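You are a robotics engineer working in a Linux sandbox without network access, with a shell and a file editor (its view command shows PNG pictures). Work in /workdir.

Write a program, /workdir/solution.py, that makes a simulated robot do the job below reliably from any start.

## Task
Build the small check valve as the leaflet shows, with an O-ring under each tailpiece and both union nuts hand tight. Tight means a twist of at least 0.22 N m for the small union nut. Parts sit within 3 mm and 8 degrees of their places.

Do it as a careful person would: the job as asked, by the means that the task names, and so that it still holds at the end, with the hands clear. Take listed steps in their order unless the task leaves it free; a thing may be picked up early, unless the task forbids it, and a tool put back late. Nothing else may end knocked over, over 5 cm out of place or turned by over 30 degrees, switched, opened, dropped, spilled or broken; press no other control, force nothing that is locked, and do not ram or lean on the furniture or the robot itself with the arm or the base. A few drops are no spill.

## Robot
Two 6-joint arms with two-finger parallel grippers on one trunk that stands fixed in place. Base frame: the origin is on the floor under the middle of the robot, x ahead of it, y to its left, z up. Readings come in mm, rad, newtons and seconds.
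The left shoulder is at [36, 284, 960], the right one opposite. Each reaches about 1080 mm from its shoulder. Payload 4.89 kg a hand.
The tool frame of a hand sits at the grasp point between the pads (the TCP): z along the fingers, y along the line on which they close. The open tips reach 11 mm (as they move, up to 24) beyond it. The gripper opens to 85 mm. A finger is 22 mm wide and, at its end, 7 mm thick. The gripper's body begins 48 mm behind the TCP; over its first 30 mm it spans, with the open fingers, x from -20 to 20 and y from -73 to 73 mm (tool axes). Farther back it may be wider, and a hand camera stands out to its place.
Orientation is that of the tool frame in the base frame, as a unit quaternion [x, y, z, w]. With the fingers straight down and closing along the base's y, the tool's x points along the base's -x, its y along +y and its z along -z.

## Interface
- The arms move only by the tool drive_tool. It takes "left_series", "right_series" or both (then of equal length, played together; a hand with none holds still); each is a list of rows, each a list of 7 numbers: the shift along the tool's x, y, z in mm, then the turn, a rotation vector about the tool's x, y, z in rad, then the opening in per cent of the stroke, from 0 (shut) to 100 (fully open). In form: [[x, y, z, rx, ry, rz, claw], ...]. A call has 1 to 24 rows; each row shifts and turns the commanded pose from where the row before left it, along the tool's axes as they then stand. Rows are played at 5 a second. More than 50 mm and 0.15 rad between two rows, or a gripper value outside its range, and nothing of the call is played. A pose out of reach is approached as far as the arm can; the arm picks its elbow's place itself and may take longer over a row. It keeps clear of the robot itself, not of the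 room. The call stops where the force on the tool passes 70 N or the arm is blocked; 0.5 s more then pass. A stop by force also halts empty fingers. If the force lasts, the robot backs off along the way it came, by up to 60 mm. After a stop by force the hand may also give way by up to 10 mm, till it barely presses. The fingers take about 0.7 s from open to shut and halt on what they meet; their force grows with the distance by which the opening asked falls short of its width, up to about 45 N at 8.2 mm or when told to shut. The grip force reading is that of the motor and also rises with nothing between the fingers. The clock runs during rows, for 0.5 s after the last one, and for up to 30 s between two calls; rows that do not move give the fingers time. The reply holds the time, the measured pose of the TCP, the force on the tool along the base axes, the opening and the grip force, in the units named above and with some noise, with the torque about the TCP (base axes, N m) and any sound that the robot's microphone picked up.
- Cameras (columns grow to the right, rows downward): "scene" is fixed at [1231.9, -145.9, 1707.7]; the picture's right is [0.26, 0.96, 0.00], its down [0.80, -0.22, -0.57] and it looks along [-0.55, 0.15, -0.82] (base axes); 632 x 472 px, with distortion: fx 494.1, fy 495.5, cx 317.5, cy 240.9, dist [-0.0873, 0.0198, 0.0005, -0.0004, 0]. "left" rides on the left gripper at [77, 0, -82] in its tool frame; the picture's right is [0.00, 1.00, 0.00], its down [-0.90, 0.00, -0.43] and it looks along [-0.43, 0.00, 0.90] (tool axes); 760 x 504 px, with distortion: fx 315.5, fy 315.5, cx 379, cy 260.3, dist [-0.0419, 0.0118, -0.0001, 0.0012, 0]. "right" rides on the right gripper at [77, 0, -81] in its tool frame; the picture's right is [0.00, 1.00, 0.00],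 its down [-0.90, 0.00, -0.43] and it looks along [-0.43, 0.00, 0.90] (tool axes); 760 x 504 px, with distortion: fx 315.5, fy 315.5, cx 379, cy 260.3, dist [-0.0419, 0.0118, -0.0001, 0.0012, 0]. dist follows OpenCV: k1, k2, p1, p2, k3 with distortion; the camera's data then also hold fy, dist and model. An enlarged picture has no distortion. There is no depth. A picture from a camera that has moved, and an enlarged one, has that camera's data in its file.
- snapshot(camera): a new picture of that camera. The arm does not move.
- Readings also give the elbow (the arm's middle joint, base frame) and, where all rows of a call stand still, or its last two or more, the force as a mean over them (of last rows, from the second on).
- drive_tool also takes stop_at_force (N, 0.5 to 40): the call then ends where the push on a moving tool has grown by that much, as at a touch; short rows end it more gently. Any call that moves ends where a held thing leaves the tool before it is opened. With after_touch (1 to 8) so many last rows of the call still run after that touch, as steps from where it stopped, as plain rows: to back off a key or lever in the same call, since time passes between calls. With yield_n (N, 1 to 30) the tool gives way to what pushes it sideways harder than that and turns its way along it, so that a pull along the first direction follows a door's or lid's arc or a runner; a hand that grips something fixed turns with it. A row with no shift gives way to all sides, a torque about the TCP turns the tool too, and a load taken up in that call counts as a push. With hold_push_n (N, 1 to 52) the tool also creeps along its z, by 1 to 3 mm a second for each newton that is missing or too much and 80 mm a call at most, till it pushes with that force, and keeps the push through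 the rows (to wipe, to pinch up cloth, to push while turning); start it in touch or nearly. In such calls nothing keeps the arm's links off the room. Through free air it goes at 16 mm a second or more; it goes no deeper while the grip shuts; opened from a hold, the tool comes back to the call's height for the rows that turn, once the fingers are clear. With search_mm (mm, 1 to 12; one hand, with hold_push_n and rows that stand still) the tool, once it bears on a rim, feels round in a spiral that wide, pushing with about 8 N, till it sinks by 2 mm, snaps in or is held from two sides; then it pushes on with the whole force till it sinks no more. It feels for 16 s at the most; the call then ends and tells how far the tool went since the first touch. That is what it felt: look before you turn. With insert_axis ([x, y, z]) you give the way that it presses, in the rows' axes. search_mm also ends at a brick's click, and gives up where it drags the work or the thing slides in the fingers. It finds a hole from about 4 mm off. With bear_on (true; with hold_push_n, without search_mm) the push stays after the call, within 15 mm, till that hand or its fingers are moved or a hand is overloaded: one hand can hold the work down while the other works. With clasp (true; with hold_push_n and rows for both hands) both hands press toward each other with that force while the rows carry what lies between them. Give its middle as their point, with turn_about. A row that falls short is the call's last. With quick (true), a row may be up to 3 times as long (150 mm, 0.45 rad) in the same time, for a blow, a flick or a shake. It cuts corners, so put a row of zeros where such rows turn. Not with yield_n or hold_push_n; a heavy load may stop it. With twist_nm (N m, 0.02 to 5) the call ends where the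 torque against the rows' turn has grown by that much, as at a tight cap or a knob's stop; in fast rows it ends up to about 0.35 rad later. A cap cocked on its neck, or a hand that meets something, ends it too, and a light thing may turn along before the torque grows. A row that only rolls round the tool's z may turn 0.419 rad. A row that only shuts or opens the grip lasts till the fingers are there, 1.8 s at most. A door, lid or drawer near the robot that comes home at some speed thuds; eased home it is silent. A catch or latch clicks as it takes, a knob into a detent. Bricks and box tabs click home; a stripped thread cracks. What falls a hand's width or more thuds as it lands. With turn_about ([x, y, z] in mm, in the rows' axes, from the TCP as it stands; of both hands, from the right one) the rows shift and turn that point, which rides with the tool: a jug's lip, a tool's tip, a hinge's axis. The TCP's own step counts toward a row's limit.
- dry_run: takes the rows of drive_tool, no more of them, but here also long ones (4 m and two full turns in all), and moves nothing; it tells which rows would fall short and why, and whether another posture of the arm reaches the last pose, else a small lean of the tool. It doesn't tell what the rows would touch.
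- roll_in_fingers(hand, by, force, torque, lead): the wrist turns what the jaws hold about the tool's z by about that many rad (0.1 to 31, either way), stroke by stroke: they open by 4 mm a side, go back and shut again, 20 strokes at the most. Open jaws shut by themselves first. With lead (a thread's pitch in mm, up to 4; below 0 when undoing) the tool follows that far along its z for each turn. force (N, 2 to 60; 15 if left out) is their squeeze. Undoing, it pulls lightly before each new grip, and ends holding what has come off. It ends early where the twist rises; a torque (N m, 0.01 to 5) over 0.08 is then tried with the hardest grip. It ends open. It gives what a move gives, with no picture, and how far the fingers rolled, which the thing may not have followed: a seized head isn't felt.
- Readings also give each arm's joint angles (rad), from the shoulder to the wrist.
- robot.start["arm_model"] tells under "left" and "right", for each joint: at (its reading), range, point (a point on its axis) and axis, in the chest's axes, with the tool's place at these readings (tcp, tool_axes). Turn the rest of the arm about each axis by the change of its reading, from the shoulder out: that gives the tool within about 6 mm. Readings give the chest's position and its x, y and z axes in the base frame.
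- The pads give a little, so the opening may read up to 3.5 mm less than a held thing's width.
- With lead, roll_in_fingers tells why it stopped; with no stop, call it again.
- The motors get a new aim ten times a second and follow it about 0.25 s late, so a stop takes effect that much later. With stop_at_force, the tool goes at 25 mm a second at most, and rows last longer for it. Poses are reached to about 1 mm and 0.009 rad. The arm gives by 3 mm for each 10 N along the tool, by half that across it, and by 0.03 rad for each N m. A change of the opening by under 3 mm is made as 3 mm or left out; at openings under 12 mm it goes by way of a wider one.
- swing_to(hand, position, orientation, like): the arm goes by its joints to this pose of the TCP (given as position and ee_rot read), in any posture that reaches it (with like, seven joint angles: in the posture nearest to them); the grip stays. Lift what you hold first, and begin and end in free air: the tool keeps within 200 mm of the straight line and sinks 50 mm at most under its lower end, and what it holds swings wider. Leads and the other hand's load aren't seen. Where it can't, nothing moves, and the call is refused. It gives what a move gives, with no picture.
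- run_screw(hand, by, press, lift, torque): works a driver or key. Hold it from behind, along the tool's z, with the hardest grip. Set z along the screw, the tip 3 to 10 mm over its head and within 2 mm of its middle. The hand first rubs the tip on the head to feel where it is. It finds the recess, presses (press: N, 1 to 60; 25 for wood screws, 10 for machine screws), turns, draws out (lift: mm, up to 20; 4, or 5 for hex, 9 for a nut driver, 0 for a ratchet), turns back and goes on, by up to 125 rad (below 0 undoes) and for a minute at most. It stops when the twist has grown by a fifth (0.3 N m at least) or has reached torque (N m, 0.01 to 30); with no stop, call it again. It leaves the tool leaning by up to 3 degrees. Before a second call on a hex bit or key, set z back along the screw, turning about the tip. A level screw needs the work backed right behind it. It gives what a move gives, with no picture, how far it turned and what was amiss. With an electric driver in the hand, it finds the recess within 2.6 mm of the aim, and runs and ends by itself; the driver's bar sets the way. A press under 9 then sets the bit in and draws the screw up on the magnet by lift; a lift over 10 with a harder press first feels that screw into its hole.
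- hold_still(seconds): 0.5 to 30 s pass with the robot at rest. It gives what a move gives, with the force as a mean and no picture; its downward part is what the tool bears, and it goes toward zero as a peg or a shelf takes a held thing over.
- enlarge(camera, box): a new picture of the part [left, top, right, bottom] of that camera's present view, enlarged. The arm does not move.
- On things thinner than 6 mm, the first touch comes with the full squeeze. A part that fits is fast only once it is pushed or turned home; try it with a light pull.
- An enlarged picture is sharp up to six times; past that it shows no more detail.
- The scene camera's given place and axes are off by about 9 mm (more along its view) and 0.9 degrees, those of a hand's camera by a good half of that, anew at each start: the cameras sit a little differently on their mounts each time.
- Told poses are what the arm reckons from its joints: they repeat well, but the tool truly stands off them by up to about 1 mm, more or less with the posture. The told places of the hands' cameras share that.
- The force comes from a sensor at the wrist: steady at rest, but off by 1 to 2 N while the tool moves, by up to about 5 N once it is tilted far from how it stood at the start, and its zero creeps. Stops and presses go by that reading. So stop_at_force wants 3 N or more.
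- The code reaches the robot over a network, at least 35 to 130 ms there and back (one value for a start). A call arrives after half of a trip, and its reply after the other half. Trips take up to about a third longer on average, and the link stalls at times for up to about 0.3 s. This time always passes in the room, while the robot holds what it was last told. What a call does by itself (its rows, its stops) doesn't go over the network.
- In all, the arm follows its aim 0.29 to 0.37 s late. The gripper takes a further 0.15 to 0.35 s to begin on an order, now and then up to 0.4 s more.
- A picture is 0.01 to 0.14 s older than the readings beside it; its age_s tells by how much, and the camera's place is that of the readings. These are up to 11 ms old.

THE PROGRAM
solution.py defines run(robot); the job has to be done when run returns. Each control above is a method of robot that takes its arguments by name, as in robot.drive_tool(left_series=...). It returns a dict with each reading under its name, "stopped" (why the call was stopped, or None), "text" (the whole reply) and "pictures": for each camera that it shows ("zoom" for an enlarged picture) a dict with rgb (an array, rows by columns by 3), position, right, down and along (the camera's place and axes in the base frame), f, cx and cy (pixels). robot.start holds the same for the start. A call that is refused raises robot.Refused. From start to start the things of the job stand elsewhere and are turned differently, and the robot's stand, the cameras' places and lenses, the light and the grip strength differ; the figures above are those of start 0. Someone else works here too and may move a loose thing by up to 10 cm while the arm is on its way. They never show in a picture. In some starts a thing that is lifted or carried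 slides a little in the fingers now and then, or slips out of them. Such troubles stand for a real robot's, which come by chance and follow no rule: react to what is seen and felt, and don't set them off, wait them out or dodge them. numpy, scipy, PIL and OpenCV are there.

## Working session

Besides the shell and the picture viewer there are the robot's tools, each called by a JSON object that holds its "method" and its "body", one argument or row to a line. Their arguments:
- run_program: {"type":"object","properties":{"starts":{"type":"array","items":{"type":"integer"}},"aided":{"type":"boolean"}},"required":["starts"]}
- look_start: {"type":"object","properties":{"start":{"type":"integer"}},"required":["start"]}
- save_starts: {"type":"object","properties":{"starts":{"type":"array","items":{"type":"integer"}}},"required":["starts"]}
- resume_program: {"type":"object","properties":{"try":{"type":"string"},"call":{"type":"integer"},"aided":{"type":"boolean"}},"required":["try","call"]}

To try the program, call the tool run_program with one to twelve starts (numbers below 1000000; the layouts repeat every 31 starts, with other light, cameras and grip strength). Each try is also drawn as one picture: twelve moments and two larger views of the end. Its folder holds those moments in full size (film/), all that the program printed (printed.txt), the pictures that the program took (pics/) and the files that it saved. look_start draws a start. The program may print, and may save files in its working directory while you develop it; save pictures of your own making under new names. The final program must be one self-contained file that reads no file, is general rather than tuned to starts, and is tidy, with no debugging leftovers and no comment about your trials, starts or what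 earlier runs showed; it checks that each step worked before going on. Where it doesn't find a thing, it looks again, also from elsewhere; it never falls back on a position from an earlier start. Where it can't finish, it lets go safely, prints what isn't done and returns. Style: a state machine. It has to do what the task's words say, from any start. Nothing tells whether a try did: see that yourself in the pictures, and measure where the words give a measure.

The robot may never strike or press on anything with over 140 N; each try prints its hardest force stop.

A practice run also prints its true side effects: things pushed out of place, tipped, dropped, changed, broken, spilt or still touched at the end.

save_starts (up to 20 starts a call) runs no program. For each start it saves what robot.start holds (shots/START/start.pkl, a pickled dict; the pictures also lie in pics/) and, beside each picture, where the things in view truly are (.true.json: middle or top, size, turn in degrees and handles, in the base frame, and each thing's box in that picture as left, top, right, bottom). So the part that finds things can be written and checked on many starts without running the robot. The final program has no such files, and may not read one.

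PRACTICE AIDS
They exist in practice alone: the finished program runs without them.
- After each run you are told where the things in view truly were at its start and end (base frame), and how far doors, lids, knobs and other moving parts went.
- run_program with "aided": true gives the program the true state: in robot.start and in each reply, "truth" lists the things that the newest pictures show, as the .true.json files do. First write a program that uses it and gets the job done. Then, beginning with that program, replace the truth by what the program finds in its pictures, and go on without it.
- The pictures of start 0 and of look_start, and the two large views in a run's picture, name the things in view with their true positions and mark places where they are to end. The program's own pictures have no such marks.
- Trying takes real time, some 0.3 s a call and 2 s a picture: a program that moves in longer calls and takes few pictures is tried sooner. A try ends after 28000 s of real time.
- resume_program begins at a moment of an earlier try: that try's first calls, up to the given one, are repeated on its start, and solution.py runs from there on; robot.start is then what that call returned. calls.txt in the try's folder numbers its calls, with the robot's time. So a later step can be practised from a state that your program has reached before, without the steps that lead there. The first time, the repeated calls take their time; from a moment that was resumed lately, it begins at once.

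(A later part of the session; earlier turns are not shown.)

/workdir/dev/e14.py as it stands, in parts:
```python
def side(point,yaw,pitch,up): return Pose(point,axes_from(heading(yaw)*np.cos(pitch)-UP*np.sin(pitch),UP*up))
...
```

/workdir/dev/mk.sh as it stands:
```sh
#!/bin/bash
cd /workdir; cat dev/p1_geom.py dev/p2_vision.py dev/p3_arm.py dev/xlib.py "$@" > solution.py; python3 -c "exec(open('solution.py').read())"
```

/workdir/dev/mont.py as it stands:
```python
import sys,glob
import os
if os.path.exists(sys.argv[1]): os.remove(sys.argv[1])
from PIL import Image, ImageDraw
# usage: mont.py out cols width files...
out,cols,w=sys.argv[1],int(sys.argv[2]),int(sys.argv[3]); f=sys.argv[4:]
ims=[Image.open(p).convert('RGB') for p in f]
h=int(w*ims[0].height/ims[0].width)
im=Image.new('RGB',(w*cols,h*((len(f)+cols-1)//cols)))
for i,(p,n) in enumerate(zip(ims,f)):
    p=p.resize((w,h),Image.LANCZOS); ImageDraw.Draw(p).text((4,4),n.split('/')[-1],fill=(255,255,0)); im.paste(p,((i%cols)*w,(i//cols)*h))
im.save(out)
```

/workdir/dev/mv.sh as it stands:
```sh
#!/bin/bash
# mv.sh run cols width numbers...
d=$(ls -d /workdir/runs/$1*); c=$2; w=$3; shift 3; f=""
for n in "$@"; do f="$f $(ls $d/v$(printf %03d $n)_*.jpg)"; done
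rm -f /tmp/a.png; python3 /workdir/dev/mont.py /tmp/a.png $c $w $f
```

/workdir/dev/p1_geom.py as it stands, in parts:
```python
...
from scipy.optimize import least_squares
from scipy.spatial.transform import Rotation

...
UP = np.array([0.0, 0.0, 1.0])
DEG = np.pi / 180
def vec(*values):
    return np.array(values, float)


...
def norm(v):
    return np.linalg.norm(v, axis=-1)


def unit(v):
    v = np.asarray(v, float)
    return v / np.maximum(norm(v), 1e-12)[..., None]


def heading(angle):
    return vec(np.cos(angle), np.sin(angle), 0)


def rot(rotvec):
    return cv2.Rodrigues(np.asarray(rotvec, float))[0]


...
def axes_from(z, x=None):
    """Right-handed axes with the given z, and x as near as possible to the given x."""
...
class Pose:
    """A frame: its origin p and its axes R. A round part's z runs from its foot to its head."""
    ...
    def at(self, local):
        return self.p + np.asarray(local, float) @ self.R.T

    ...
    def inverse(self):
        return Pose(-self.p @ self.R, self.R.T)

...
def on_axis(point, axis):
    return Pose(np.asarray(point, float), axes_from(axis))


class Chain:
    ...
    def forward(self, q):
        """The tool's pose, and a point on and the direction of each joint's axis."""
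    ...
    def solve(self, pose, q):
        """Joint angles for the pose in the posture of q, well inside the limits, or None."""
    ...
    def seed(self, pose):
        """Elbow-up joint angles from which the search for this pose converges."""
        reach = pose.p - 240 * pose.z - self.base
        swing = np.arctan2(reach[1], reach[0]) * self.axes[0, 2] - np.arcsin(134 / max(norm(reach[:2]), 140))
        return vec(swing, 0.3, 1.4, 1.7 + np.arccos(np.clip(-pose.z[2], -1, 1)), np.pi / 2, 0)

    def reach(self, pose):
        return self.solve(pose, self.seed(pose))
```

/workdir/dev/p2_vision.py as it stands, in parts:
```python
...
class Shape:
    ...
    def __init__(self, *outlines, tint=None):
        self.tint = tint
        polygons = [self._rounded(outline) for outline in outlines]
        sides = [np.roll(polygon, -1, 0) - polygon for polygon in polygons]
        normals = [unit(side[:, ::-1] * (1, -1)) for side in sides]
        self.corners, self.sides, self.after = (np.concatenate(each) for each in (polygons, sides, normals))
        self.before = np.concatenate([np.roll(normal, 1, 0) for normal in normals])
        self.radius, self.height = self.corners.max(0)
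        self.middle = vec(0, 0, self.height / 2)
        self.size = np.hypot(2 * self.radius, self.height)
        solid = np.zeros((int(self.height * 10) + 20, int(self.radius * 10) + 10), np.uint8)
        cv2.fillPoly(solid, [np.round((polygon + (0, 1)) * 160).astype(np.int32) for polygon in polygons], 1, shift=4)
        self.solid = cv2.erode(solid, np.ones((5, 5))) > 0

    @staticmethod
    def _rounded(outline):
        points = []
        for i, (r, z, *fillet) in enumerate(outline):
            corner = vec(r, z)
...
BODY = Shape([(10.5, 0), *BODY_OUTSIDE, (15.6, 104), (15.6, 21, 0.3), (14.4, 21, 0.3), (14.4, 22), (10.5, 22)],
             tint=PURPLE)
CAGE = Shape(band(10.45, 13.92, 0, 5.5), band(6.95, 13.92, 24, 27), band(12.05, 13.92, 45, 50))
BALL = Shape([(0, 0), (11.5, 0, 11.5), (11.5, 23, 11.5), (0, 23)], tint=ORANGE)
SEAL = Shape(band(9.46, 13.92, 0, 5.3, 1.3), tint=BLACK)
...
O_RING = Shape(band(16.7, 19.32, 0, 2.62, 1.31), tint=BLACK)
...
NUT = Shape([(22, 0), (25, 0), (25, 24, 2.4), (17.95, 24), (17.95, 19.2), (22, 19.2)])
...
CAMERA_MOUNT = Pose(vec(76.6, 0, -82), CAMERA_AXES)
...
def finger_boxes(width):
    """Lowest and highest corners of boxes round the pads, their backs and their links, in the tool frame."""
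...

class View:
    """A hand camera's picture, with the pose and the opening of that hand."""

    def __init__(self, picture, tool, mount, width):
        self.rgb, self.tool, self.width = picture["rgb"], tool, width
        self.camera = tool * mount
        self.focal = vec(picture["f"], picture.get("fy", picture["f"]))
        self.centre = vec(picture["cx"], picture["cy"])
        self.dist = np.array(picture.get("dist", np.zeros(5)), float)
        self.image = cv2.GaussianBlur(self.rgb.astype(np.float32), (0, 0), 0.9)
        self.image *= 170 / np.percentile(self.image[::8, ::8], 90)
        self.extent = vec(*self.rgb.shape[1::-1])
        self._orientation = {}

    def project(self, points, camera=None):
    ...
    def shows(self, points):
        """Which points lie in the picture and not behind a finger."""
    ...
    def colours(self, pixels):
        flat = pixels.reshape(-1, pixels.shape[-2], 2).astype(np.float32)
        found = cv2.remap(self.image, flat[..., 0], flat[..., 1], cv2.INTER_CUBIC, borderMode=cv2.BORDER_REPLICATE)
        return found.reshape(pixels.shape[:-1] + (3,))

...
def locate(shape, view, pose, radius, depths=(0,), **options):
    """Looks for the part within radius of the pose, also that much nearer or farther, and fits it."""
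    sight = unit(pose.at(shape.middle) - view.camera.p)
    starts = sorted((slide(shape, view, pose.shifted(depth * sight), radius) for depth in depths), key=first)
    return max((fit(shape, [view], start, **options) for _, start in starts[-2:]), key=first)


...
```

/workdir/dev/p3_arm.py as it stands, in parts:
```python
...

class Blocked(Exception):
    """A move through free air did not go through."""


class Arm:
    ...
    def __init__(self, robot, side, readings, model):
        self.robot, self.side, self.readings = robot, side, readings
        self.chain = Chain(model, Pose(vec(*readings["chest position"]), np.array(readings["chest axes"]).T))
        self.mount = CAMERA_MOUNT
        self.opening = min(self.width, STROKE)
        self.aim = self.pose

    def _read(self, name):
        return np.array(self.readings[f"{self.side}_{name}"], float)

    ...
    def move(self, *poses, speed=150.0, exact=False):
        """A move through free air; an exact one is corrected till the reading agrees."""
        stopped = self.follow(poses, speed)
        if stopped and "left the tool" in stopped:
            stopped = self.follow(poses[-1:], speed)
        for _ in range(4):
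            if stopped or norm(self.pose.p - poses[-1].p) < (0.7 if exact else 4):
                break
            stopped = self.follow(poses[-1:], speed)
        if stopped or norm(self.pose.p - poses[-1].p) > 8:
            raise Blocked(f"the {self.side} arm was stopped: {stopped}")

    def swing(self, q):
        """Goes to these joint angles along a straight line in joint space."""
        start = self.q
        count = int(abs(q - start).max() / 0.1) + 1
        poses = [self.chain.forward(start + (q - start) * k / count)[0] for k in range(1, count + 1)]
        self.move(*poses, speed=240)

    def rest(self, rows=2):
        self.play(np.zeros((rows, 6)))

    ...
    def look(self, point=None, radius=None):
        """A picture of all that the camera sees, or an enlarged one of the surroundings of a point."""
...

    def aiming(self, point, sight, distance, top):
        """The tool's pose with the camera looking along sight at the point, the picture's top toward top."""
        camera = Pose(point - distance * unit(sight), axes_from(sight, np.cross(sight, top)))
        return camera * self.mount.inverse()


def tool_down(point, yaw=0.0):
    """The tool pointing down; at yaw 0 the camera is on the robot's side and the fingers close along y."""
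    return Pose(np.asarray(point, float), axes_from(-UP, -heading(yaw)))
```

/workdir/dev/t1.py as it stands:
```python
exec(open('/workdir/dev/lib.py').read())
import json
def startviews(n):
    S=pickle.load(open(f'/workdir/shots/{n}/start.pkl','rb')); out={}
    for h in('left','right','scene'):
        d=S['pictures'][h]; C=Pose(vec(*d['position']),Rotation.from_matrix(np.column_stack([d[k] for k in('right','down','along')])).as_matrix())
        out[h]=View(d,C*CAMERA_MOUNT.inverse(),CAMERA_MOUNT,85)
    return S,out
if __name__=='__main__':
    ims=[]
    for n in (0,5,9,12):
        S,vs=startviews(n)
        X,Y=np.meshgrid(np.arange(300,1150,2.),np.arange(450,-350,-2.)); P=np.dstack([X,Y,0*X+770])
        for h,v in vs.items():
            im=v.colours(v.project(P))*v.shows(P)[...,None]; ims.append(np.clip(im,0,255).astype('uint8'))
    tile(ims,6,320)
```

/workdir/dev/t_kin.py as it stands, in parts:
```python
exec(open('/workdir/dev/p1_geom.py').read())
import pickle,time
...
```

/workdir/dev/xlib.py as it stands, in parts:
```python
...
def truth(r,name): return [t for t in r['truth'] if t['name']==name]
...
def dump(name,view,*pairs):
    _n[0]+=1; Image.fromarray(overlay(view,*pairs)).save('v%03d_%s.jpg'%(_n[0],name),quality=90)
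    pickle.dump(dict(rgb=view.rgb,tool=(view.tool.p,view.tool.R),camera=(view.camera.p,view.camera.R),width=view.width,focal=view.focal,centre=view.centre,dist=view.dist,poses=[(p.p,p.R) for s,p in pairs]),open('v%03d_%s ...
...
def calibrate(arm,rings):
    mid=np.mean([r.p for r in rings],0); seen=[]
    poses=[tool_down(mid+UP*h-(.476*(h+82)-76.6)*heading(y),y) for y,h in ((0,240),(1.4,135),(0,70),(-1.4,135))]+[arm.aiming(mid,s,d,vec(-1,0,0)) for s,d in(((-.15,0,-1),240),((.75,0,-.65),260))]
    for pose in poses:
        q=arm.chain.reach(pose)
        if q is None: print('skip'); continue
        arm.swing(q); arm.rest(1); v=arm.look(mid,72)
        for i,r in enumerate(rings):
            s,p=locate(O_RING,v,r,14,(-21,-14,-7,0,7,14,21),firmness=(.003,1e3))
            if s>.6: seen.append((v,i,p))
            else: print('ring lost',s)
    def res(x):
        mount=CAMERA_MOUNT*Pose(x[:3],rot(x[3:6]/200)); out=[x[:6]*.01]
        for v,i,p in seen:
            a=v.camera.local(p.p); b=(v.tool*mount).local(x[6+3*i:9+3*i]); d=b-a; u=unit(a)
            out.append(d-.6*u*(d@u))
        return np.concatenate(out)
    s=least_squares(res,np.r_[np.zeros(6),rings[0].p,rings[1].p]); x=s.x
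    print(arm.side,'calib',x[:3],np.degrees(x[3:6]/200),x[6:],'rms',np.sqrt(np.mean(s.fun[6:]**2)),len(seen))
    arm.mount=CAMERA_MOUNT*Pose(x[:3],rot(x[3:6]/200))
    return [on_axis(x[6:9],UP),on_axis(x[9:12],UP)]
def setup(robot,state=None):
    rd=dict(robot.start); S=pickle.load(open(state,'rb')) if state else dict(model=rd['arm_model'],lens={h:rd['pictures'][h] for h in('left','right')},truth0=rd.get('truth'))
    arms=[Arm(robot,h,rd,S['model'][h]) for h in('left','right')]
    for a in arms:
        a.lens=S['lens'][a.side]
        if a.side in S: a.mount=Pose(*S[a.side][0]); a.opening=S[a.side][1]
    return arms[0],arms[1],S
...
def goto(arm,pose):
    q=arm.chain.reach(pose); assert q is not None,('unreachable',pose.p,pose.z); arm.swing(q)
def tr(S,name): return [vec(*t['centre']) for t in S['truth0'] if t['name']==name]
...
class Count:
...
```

```bash
cd /workdir; python3 - <<'EOF'
s=open('dev/p2_vision.py').read()
s=s.replace('''        self.solid = cv2.erode(solid, np.ones((5, 5))) > 0
''','''        self.solid = cv2.erode(solid, np.ones((5, 5))) > 0
        levels = np.linspace(0.2, self.height - 0.2, int(self.height / 5) + 2)
        radii = [np.nonzero(solid[int(10 * z + 10)])[0].max(initial=10 * self.radius * 0) / 10 for z in levels]
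        self.hull = np.array([r * heading(turn) + z * UP for r, z in zip(radii, levels)
                              for turn in np.linspace(0, 2 * np.pi, int(self.radius * 1.3), endpoint=False)])
'''.replace("initial=10 * self.radius * 0","initial=0"))
s=s.replace('''class View:
    """A hand camera's picture, with the pose and the opening of that hand."""

    def __init__(self, picture, tool, mount, width):
        self.rgb, self.tool, self.width = picture["rgb"], tool, width
        self.camera = tool * mount
''','''class View:
    """A hand camera's picture, with the pose and the opening of that hand."""

    def __init__(self, picture, tool, mount, width):
        self.rgb, self.tool, self.width = picture["rgb"], tool, width
        self.camera = tool * mount
''')
open('dev/p2_vision.py','w').write(s)

s=open('dev/p3_arm.py').read()
a=s.index('    def swing(self'); b=s.index('    def rest(self')
s=s[:a]+'''    def swing(self, route):
        """Goes through these sets of joint angles."""
        self.move(*(self.chain.forward(q)[0] for q in joint_steps(route, 0.1)[1:]), speed=240)

'''+s[b:]
s=s.replace('''        self.aim = self.pose

    def _read''','''        self.aim = self.pose
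        self.held = None

    def _read''')
a=s.index('    def aiming(self'); b=s.index('def tool_down')
s=s[:a]+'''    def aiming(self, point, azimuth, slant, distance, bias=0.0):
        """The tool's pose for a look at the point, slanting down toward azimuth; bias moves it up in the picture."""
        sight, axis = (heading(azimuth) * np.sin(angle) - UP * np.cos(angle) for angle in (slant, slant + bias))
        return Pose(point - distance * sight, axes_from(axis, heading(azimuth - np.pi / 2))) * self.mount.inverse()

    def spheres(self, q):
        """The tool's pose, and spheres (x, y, z, radius) round the arm from the elbow to the flange."""
        tool, points, _ = self.chain.forward(q)
        centres = np.r_[np.linspace(points[2], points[3], 7), [points[4], tool.at((0, 0, -242)), points[5]]]
        return tool, np.c_[centres, [66, 50, 50, 50, 50, 50, 62, 62, 62, 48]]


def joint_steps(route, step):
    legs = [np.linspace(a, b, int(abs(b - a).max() / step) + 2)[1:] for a, b in itertools.pairwise(route)]
    return np.concatenate([route[:1], *legs])


'''+s[b:]
open('dev/p3_arm.py','w').write(s)
EOF
cat > dev/p4_bench.py <<'EOF'


# ---------------------------------------------------------------- the bench, and ways through the air above it

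BOARD_HALF, MAT_HALF = vec(280, 95), vec(60, 75)
BOARD_THICKNESS, MAT_THICKNESS = 10.0, 1.4
HAND_BOXES = np.array([[(-20, -73, -100), (20, 73, -48)], [(-38, -38, -150), (38, 38, -94)],
                       [(30, -20, -125), (99, 20, -80)], [(-55, -18, -120), (-30, 18, -83)]], float)
HAND_SPHERES = np.array([(0, -40, -10, 30), (0, 40, -10, 30), (0, -40, -65, 42), (0, 40, -65, 42),
                         (78, 0, -97, 34), (0, 0, -110, 58)], float)
BOX_CORNERS = np.array(list(itertools.product((0, 1), repeat=3)))


def hand_boxes(width):
    return np.concatenate([finger_boxes(width), HAND_BOXES])


def box_gap(boxes, points):
    """Each point's distance from the nearest box; negative inside."""
    beyond = np.maximum(boxes[:, 0] - points[:, None], points[:, None] - boxes[:, 1])
    return (norm(np.maximum(beyond, 0)) + np.minimum(beyond.max(-1), 0)).min(1)


def hand_gap(tool, width, spheres):
    """How far the hand stays from these spheres, up to 40 mm."""
    local = tool.local(spheres[:, :3])
    near = (abs(local - (22, 0, -62)) - spheres[:, 3:] < (117, 118, 128)).all(1)
    return (box_gap(hand_boxes(width), local[near]) - spheres[near, 3]).min(initial=40)


def sphere_gap(these, those):
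    return (cdist(these[:, :3], those[:, :3]) - these[:, 3:] - those[:, 3]).min(initial=40)


def dots(points):
    return np.c_[points, np.zeros(len(points))]


class Bench:
    """What is known of the work place: the board, the parts on and beside it, and the rest of the clutter."""
    LEAFLET_SIDE = np.array([[(-430, 310, -50), (900, 900, 280)]], float)

    def __init__(self, board, arms):
        self.board, self.arms = board, arms
        self.things = []
        self.clutter = self.board.at(np.mgrid[-330:400:25, -150:300:25, 115:116].reshape(3, -1).T)

    def floor(self, points, margin=0.0):
        """Height of the mat, the board or the table under the points."""
        across = abs(self.board.local(points)[..., :2]) - margin
        on_mat, on_board = (across < MAT_HALF).all(-1), (across < BOARD_HALF).all(-1)
        return self.board.p[2] + MAT_THICKNESS * on_mat - BOARD_THICKNESS * ~on_board

    def headroom(self, points):
        return (points[:, 2] - self.floor(points, 2)).min()

    def hand_headroom(self, tool, width):
        return self.headroom(tool.at(hand_boxes(width)[:, BOX_CORNERS, (0, 1, 2)].reshape(-1, 3)))

    def points(self, without=None):
        return np.concatenate([self.clutter] + [thing.points for thing in self.things if thing is not without])

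    def obstacles(self, arm, without=None):
        """All that this arm has to keep clear of, as spheres."""
        other = next(each for each in self.arms if each is not arm)
        tool, links = other.spheres(other.q)
        load = tool.at(other.held.points) if other.held else np.zeros((0, 3))
        hand = np.c_[tool.at(HAND_SPHERES[:, :3]), HAND_SPHERES[:, 3]]
        return np.concatenate([dots(self.points(without)), links, hand, dots(load)])

    def room(self, arm, q, obstacles):
        """How far the arm, its hand and its load stay from everything at these joint angles, up to 40 mm."""
        tool, links = arm.spheres(q)
        whole = np.r_[links, np.c_[tool.at(HAND_SPHERES[:, :3]), HAND_SPHERES[:, 3]]]
        gaps = [hand_gap(tool, arm.opening, obstacles), self.hand_headroom(tool, arm.opening),
                sphere_gap(links, obstacles), self.headroom(links[:, :3] - links[:, 3:] * UP),
                (box_gap(self.LEAFLET_SIDE, self.board.local(whole[:, :3])) - whole[:, 3]).min()]
        if arm.held:
            load = tool.at(arm.held.points[::3])
            near = norm(obstacles[:, :3] - load.mean(0)) - obstacles[:, 3] < 130
            gaps += [self.headroom(load), sphere_gap(dots(load), obstacles[near])]
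        return min(gaps)

    def travel(self, arm, pose, q=None):
        """Swings the arm to the pose, lifting it from the shoulder as far as the way needs."""
        start, goal = arm.q, arm.chain.reach(pose) if q is None else q
        if goal is None:
            raise Setback(f"the {arm.side} arm cannot reach {pose.p.round()}")
        obstacles = self.obstacles(arm)
        wanted = min(20, self.room(arm, start, obstacles) - 2, self.room(arm, goal, obstacles) - 2)
        best = (-np.inf, None)
        for lifts in sorted(itertools.product((0, 0.05, 0.1, 0.2, 0.35), repeat=2), key=sum):
            route = [start] + [end - (0, lift, 0, 0, 0, 0) for end, lift in zip((start, goal), lifts) if lift] + [goal]
            least = wanted
            for step in joint_steps(route, 0.04):
                least = min(least, self.room(arm, step, obstacles))
                if least <= best[0]:
                    break
            best = max(best, (least, route), key=first)
            if best[0] >= wanted:
                break
        if best[0] < min(wanted, 3):
            raise Setback(f"the {arm.side} arm has no free way to {pose.p.round()}")
        arm.swing(best[1])

    def viewpoint(self, arm, point, azimuths, slant, distance, bias=0.0, target=None):
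        """Moves the camera to a free place that sees the point, as near as may be to the first wish.

        Gives the azimuth taken, or None if there is no such place.
        """
        obstacles, hiding = self.obstacles(arm), self.points(target) - point
        choices = itertools.product(enumerate(azimuths), (0, -12, 12, 25, 37), (1, 1.3))
        for (_, azimuth), more, farther in sorted(choices, key=lambda c: c[0][0] + abs(c[1]) / 6 + 8 * c[2]):
            pose = arm.aiming(point, azimuth, slant + more * DEG, distance * farther, bias)
            along = hiding @ unit((pose * arm.mount).p - point)
            if target and np.any((along > 25) & (norm(hiding) ** 2 - along ** 2 < 15 ** 2)):
                continue
            q = arm.chain.reach(pose)
            if q is not None and self.room(arm, q, obstacles) > 14:
                self.travel(arm, pose, q)
                arm.rest(1)
                return azimuth
        return None

    def park(self, arm):
        """Takes the arm up and out to its own side."""
        goal = vec(0.45, -0.05, 1.4, 1.6, np.pi / 2, 0)
        goal[0] *= np.sign(arm.chain.base[1]) * arm.chain.axes[0, 2]
        if abs(arm.q - goal).max() > 0.1:
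            self.travel(arm, arm.chain.forward(goal)[0], goal)


def round_about(azimuth, step=20 * DEG, count=9):
    """Azimuths in the order of their distance from the given one."""
    return [azimuth + step * k for k in sorted(range(1 - count, count + 1), key=abs)]


def find_board(views):
    """The plywood board's top face, known by its colour round the dark mat. Gives (merit, pose)."""
    grid = np.dstack(np.meshgrid(np.arange(200, 1300, 4.0), np.arange(-500, 500, 4.0)))
    around = np.dstack(np.meshgrid(np.arange(-80, 81), np.arange(-45, 46))) * 4.0
    found = []
    for height in range(730, 820, 10):
        points = np.dstack([grid, np.full(grid.shape[:2], height)])
        wood = np.zeros(grid.shape[:2], np.float32)
        for view in views:
            red, green, blue = np.moveaxis(view.colours(view.project(points)), -1, 0)
            warm = np.clip(((np.minimum(red, 1.3 * green) - blue) / (red + blue + 20) - 0.15) * 12, -1, 1)
            wood += warm * view.shows(points) / len(views)
        for yaw in np.arange(-20, 21, 2) * DEG:
            local = abs(around @ rot(UP * yaw)[:2, :2])
            board, mat, border = ((local < half).all(-1) for half in (BOARD_HALF, MAT_HALF, BOARD_HALF + 30))
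            stencil = ((2.0 * (board & ~mat) - border) / border.sum()).astype(np.float32)
            _, merit, _, (column, row) = cv2.minMaxLoc(cv2.matchTemplate(wood, stencil, cv2.TM_CCORR))
            found.append((merit, Pose(points[row + 45, column + 80], rot(UP * yaw))))
    return max(found, key=first)
EOF
python3 - <<'EOF'
s=open('/workdir/dev/p1_geom.py').read()
s=s.replace("from scipy.spatial.transform import Rotation","from scipy.spatial.distance import cdist\nfrom scipy.spatial.transform import Rotation")
s=s.replace('''    def reach(self, pose):
        return self.solve(pose, self.seed(pose))''','''    def reach(self, pose):
        """Joint angles for the pose, or None."""
        return self.solve(pose, self.seed(pose)) if norm(pose.p - 240 * pose.z - self.base) < 930 else None''')
open('/workdir/dev/p1_geom.py','w').write(s)
s=open('/workdir/dev/p3_arm.py').read()
s=s.replace('''class Blocked(Exception):
    """A move through free air did not go through."""
''','''class Setback(Exception):
    """A step did not work out; the job goes on with a fresh look."""
''').replace("raise Blocked(","raise Setback(")
open('/workdir/dev/p3_arm.py','w').write(s)
s=open('/workdir/dev/xlib.py').read()
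s=s.replace("arm.swing(q); arm.rest","arm.swing([arm.q,q]); arm.rest").replace("pose.z); arm.swing(q)","pose.z); arm.swing([arm.q,q])")
open('/workdir/dev/xlib.py','w').write(s)
EOF
cat dev/lib.py; sed -i 's#dev/p3_arm.py#dev/p3_arm.py dev/p4_bench.py#' dev/mk.sh; cat > dev/lib.py <<'EOF'
import glob as _g
for _f in sorted(_g.glob('/workdir/dev/p[0-9]_*.py'))+['/workdir/dev/xlib.py']: exec(compile(open(_f).read(),_f,'exec'))
EOF
cat > dev/t4.py <<'EOF'
exec(open('/workdir/dev/t1.py').read().split("if __name__")[0])
S,vs=startviews(4); L,R,_=setup(type('r',(),dict(start=S)))
B=Bench(Pose(vec(700,-110,770),np.eye(3)),(L,R))
for a in (L,R):
    goal = vec(0.45, -0.05, 1.4, 1.6, np.pi / 2, 0); goal[0] *= np.sign(a.chain.base[1]) * a.chain.axes[0, 2]
    t,sp=a.spheres(goal); print(t.p,t.z,sp[[0,6,7,8]]); o=B.obstacles(a); t0=time.time(); print(B.room(a,goal,o),time.time()-t0)
p=L.aiming(vec(700,0,800),0,25.5*DEG,175); print(p.p,p.R)
p=L.aiming(vec(700,0,800),0,14*DEG,175,11.5*DEG); print(p.p,p.R)
print([len(s.hull) for s in(BODY,CAGE,BALL,SEAL,O_RING,NUT)])
EOF
python3 dev/t4.py
```

```text
for _f in ('p1_geom','p2_vision','p3_arm','xlib'): exec(open('/workdir/dev/%s.py'%_f).read())
[ 584.88  524.72 1260.66] [ 0.22  0.11 -0.97] [[  44.02  404.59 1384.55   66.  ]
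 [ 388.45  570.91 1470.37   62.  ]
 [ 443.71  456.52 1470.37   62.  ]
 [ 530.99  498.67 1495.14   62.  ]]
40.0 0.0007367134094238281
[ 584.82 -524.49 1260.64] [ 0.22 -0.11 -0.97] [[  44.03 -404.38 1384.58   66.  ]
 [ 388.38 -570.71 1470.45   62.  ]
 [ 443.62 -456.34 1470.45   62.  ]
 [ 530.88 -498.45 1495.11   62.  ]]
40.0 0.00045561790466308594
[640.11  -0.   846.81] [[ 0.63  0.    0.78]
 [ 0.   -1.    0.  ]
 [ 0.78  0.   -0.63]]
[673.11  -0.   858.66] [[ 0.63  0.    0.78]
 [ 0.   -1.    0.  ]
 [ 0.78  0.   -0.63]]
[682, 216, 84, 54, 50, 192]
```

```bash
cd /workdir; sed -i 's/heading(azimuth - np.pi \/ 2))) \* self.mount/heading(azimuth + np.pi \/ 2))) * self.mount/' dev/p3_arm.py
cat > dev/e19.py <<'EOF'
def calib(B,arm,rings):
    mid=np.mean([r.p for r in rings],0); seen=[]; s=np.sign(arm.chain.base[1])
    views=[(0,25,330),(-s*1.4,25,235),(0,49,260),(0,-8,250),(s*1.4,25,235),(0,26,168)]
    for k,(az,sl,d) in enumerate(views):
        pose=arm.aiming(mid,az,sl*DEG,d); q=arm.chain.reach(pose)
        if q is None: print('skip',k); continue
        B.travel(arm,pose,q); arm.rest(1); v=arm.look(mid,72); dump('cal',v)
        for i,r in enumerate(rings):
            sh,p=locate(O_RING,v,r,14,(-21,-14,-7,0,7,14,21),firmness=(.003,1e3))
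            if sh>.6: seen.append((v,i,p))
            else: print('ring lost',sh)
    def res(x):
        mount=CAMERA_MOUNT*Pose(x[:3],rot(x[3:6]/200)); out=[x[:6]*.01]
        for v,i,p in seen:
            a=v.camera.local(p.p); b=(v.tool*mount).local(x[6+3*i:9+3*i]); d=b-a; u=unit(a)
            out.append(d-.6*u*(d@u))
        return np.concatenate(out)
    s=least_squares(res,np.r_[np.zeros(6),rings[0].p,rings[1].p]); x=s.x
    print(arm.side,'calib',x[:3],np.degrees(x[3:6]/200),x[6:],'rms %.2f'%np.sqrt(np.mean(s.fun[6:]**2)),len(seen))
    arm.mount=CAMERA_MOUNT*Pose(x[:3],rot(x[3:6]/200))
def run(robot):
    robot=Count(robot); L,R,S=setup(robot)
    m,board=find_board([a.look() for a in (L,R)]); B=Bench(board,(L,R)); rings=[on_axis(board.at((-235,y,9)),UP) for y in(-40,45)]
    B.clutter=B.clutter[norm((B.clutter-board.at((-235,0,0)))[:,:2])>110]; truth={}
    for a,o in ((R,L),(L,R)):
        B.park(o); calib(B,a,rings); s=np.sign(a.chain.base[1])
        for x in (-190,30,250):
            az=B.viewpoint(a,board.at((x,50,0)),round_about(-s*np.pi/2),18*DEG,340); v=a.look(); dump('survey',v)
            print(a.side,x,np.degrees(az).round(),v.camera.p,v.camera.z,a.readings['t'])
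            for t in a.readings['truth']:
                if 'centre' in t: truth[t['name'],tuple(np.round(vec(*t['centre'])/4))]=t
    pickle.dump(dict(truth=list(truth.values()),board=(board.p,board.R)),open('truth.pkl','wb'))
EOF
dev/mk.sh dev/e19.py
```

```text
(no output)
```

{"method": "run_program", "body": {
  "starts": [0,10],
  "aided": true
}}

```text
start 0: the program ran to its end; ended at 93 s after 58 calls; force stops 0; side effects: none; picture: runs/030_start0/film.png
truly, at the start (base frame, mm): clear valve body middle [707.0, 201.0, 785.0], turned 179.0 degrees; grey ball cage middle [867.0, 45.0, 795.0], turned 73.0 degrees; orange check ball middle [568.0, 25.0, 781.0], turned -104.0 degrees; thick seat seal middle [795.0, -60.0, 781.0], turned 0.0 degrees; small tailpiece middle [591.0, -102.0, 783.0], turned -156.0 degrees; small tailpiece middle [499.0, -114.0, 781.0], turned 12.0 degrees; white seat carrier middle [561.0, 102.0, 778.0], turned 173.0 degrees; thin o-ring middle [465.0, 35.0, 780.0], turned 0.0 degrees; small union nut middle [856.0, -48.0, 782.0], turned -6.0 degrees; thin o-ring middle [465.0, -50.0, 780.0], turned 0.0 degrees; small union nut middle [967.0, -110.0, 779.0], turned 156.0 degrees; clear check valve middle [550.0, 224.0, 791.0], turned 66.0 degrees; inlet union nut middle [495.0, 248.0, 791.0], turned -114.0 degrees; inlet tailpiece middle [478.0, 256.0, 791.0], turned 66.0 degrees; outlet union nut middle [606.0, 199.0, 791.0], turned 66.0 degrees; outlet tailpiece middle [623.0, 191.0, 791.0], turned -114.0 degrees
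truly, at the end (base frame, mm): clear valve body middle [707.0, 201.0, 785.0], turned 179.0 degrees; grey ball cage middle [867.0, 45.0, 795.0], turned 73.0 degrees; orange check ball middle [568.0, 25.0, 781.0], turned -104.0 degrees; thick seat seal middle [795.0, -60.0, 781.0], turned 0.0 degrees; small tailpiece middle [591.0, -102.0, 783.0], turned -156.0 degrees; small tailpiece middle [499.0, -114.0, 781.0], turned 12.0 degrees; white seat carrier middle [561.0, 102.0, 778.0], turned 173.0 degrees; thin o-ring middle [465.0, 35.0, 780.0], turned 0.0 degrees; small union nut middle [856.0, -48.0, 782.0], turned -6.0 degrees; thin o-ring middle [465.0, -50.0, 780.0], turned 0.0 degrees; small union nut middle [967.0, -110.0, 779.0], turned 156.0 degrees; blue parts tray middle [925.0, 165.0, 770.0], turned 2.0 degrees; wooden dowel middle [975.0, 275.0, 764.0], turned 6.0 degrees; plywood valve board middle [700.0, -10.0, 769.0], turned 0.0 degrees; red desk sign middle [779.0, 346.0, 807.0], turned -16.0 degrees; desk sign back leaf middle [785.0, 365.0, 807.0], turned to 0.0 degrees (shut -20.0, open 0.0)
truly, parts that move: desk sign back leaf turns from -20 (shut) to 0 (open) degrees: 0 at the start, 0 to 0 on the way, 0 at the end
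right calib [-1.31  5.92  3.61] [-0.09  0.01 -0.65] [465.83 -50.92 779.42 465.22  34.28 779.16] rms 0.11 12
right -190 90.0 [ 505.36  -68.17 1092.74] [ 0.    0.31 -0.95] 39.2
right 30 90.0 [ 725.98  -67.14 1093.13] [-0.    0.31 -0.95] 42.2
right 250 70.0 [ 866.8  -180.01 1017.79] [ 0.23  0.64 -0.73] 45.5
left calib [ 1.21 -2.09 12.81] [ 0.19 -0.59 -0.03] [464.16 -49.21 778.32 463.73  35.85 778.41] rms 0.15 12
left -190 -90.0 [ 505.91  142.75 1093.58] [-0.   -0.31 -0.95] 86.5
left 30 -90.0 [ 725.85  143.15 1092.78] [ 0.   -0.31 -0.95] 89.5
left 250 -50.0 [ 836.07  168.34 1064.15] [ 0.32 -0.38 -0.87] 92.6

start 10: the program ran to its end; ended at 95 s after 58 calls; force stops 0; side effects: none; picture: runs/030_start10/film.png
truly, at the start (base frame, mm): clear valve body middle [673.0, -85.0, 823.0], turned 127.0 degrees; grey ball cage middle [845.0, 112.0, 774.0], turned 179.0 degrees; orange check ball middle [736.0, 104.0, 771.0], turned -46.0 degrees; thick seat seal middle [845.0, -60.0, 781.0], turned 0.0 degrees; small tailpiece middle [589.0, 51.0, 783.0], turned 126.0 degrees; small tailpiece middle [586.0, -30.0, 783.0], turned -166.0 degrees; white seat carrier middle [655.0, 72.0, 783.0], turned -23.0 degrees; thin o-ring middle [515.0, 35.0, 780.0], turned 0.0 degrees; small union nut middle [818.0, 24.0, 783.0], turned 77.0 degrees; thin o-ring middle [515.0, -50.0, 780.0], turned 0.0 degrees; small union nut middle [947.0, -116.0, 779.0], turned -55.0 degrees; inlet union nut middle [545.0, 248.0, 791.0], turned -114.0 degrees; inlet tailpiece middle [528.0, 256.0, 791.0], turned 66.0 degrees; clear check valve middle [600.0, 224.0, 791.0], turned 66.0 degrees; outlet union nut middle [656.0, 199.0, 791.0], turned 66.0 degrees; outlet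 tailpiece middle [673.0, 191.0, 791.0], turned -114.0 degrees
truly, at the end (base frame, mm): clear valve body middle [673.0, -85.0, 823.0], turned 127.0 degrees; grey ball cage middle [845.0, 112.0, 774.0], turned 179.0 degrees; orange check ball middle [736.0, 104.0, 771.0], turned -46.0 degrees; thick seat seal middle [845.0, -60.0, 781.0], turned 0.0 degrees; small tailpiece middle [589.0, 51.0, 783.0], turned 126.0 degrees; small tailpiece middle [586.0, -30.0, 783.0], turned -166.0 degrees; white seat carrier middle [655.0, 72.0, 783.0], turned -23.0 degrees; thin o-ring middle [515.0, 35.0, 780.0], turned 0.0 degrees; small union nut middle [818.0, 24.0, 783.0], turned 77.0 degrees; thin o-ring middle [515.0, -50.0, 780.0], turned 0.0 degrees; small union nut middle [947.0, -116.0, 779.0], turned -55.0 degrees; blue parts tray middle [975.0, 165.0, 770.0], turned 2.0 degrees; wooden dowel middle [1025.0, 275.0, 764.0], turned 6.0 degrees; red desk sign middle [829.0, 346.0, 807.0], turned -16.0 degrees; desk sign back leaf middle [835.0, 365.0, 807.0], turned to 0.0 degrees (shut -20.0, open 0.0); plywood valve board middle [750.0, -10.0, 769.0], turned 0.0 degrees
truly, parts that move: desk sign back leaf turns from -20 (shut) to 0 (open) degrees: 0 at the start, 0 to 0 on the way, 0 at the end
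right calib [-5.84 -1.24  2.68] [ 0.58 -0.02  1.5 ] [514.61 -50.1  779.26 515.72  34.75 779.37] rms 0.11 12
right -190 90.0 [ 557.65  -62.66 1093.47] [ 0.    0.31 -0.95] 39.4
right 30 90.0 [ 777.91  -63.43 1093.89] [ 0.    0.31 -0.95] 42.9
right 250 70.0 [ 903.37 -219.79  965.82] [ 0.28  0.77 -0.57] 46.7
left calib [ 3.42  2.3  -6.44] [ 0.08 -0.05 -0.09] [515.25 -50.1  779.02 515.24  35.15 778.86] rms 0.12 12
left -190 -90.0 [ 558.28  146.94 1093.3 ] [-0.   -0.31 -0.95] 87.6
left 30 -90.0 [ 777.87  147.22 1093.21] [-0.   -0.31 -0.95] 90.8
left 250 -50.0 [ 849.3   219.2  1018.09] [ 0.44 -0.52 -0.73] 94.8
```

```bash
cd /workdir; ls runs | tail -2; dev/mv.sh 031 3 600 7 8 9 16 17 18
```

```text
030_start0
030_start10ls: cannot access '/workdir/runs/031*': No such file or directory
ls: cannot access '/v007_*.jpg': No such file or directory
ls: cannot access '/v008_*.jpg': No such file or directory
ls: cannot access '/v009_*.jpg': No such file or directory
ls: cannot access '/v016_*.jpg': No such file or directory
ls: cannot access '/v017_*.jpg': No such file or directory
ls: cannot access '/v018_*.jpg': No such file or directory
Traceback (most recent call last):
  File "/workdir/dev/mont.py", line 8, in <module>
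    h=int(w*ims[0].height/ims[0].width)
            ~~~^^^
IndexError: list index out of range
```

View /tmp/a.png

```text
The path /tmp/a.png does not exist. Please provide a valid path.
```

```bash
cd /workdir; cat dev/mv.sh; sed -i 's#runs/$1\*#runs/$1#; s#runs/${1}\*#runs/$1#' dev/mv.sh; python3 dev/mont.py /tmp/a.png 3 640 runs/030_start10/v*survey.jpg; ls -la --time-style=full-iso runs/030_start*/{calls.txt,v001_cal.jpg,v018_survey.jpg,film.png} | awk '{print $7,$9}'
```

```text
#!/bin/bash
# mv.sh run cols width numbers...
d=$(ls -d /workdir/runs/$1*); c=$2; w=$3; shift 3; f=""
for n in "$@"; do f="$f $(ls $d/v$(printf %03d $n)_*.jpg)"; done
rm -f /tmp/a.png; python3 /workdir/dev/mont.py /tmp/a.png $c $w $f
00:00:00.000000000 runs/030_start0/calls.txt
00:00:00.000000000 runs/030_start0/film.png
03:57:45.282735266 runs/030_start0/v001_cal.jpg
03:59:54.015703061 runs/030_start0/v018_survey.jpg
00:00:00.000000000 runs/030_start10/calls.txt
00:00:00.000000000 runs/030_start10/film.png
03:57:41.230735118 runs/030_start10/v001_cal.jpg
03:59:48.294739762 runs/030_start10/v018_survey.jpg
```

View /tmp/a.png

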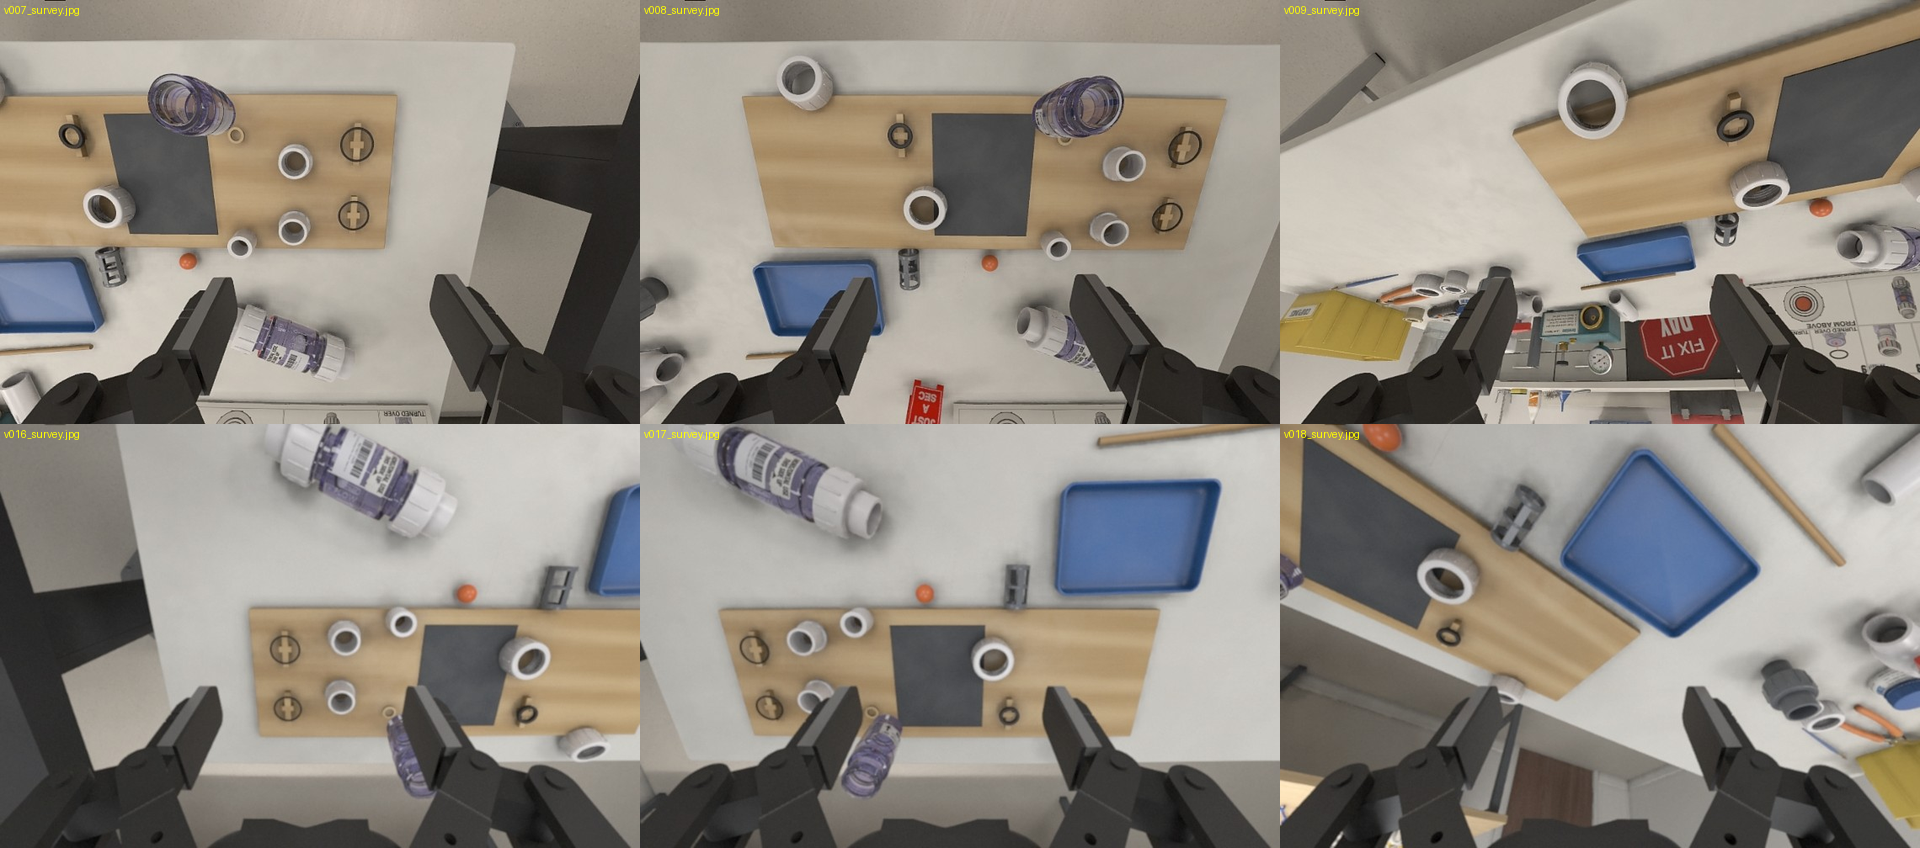

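```bash
cd /workdir; sed -i 's/key=lambda c: c\[0\]\[0\] + abs(c\[1\]) \/ 6 + 8 \* c\[2\]/key=lambda c: c[0][0] + abs(c[1]) \/ 2 + 20 * c[2]/' dev/p4_bench.py; sed -i 's/for x in (-190,30,250)/for x in (-170,30,230)/; s/            print(a.side,x,np.degrees.*/            pass/' dev/e19.py; sed -i "s/v=arm.look(mid,72); dump('cal',v)/v=arm.look(mid,72); dump('cal',v)/" dev/e19.py; dev/mk.sh dev/e19.py
```

```text
(no output)
```

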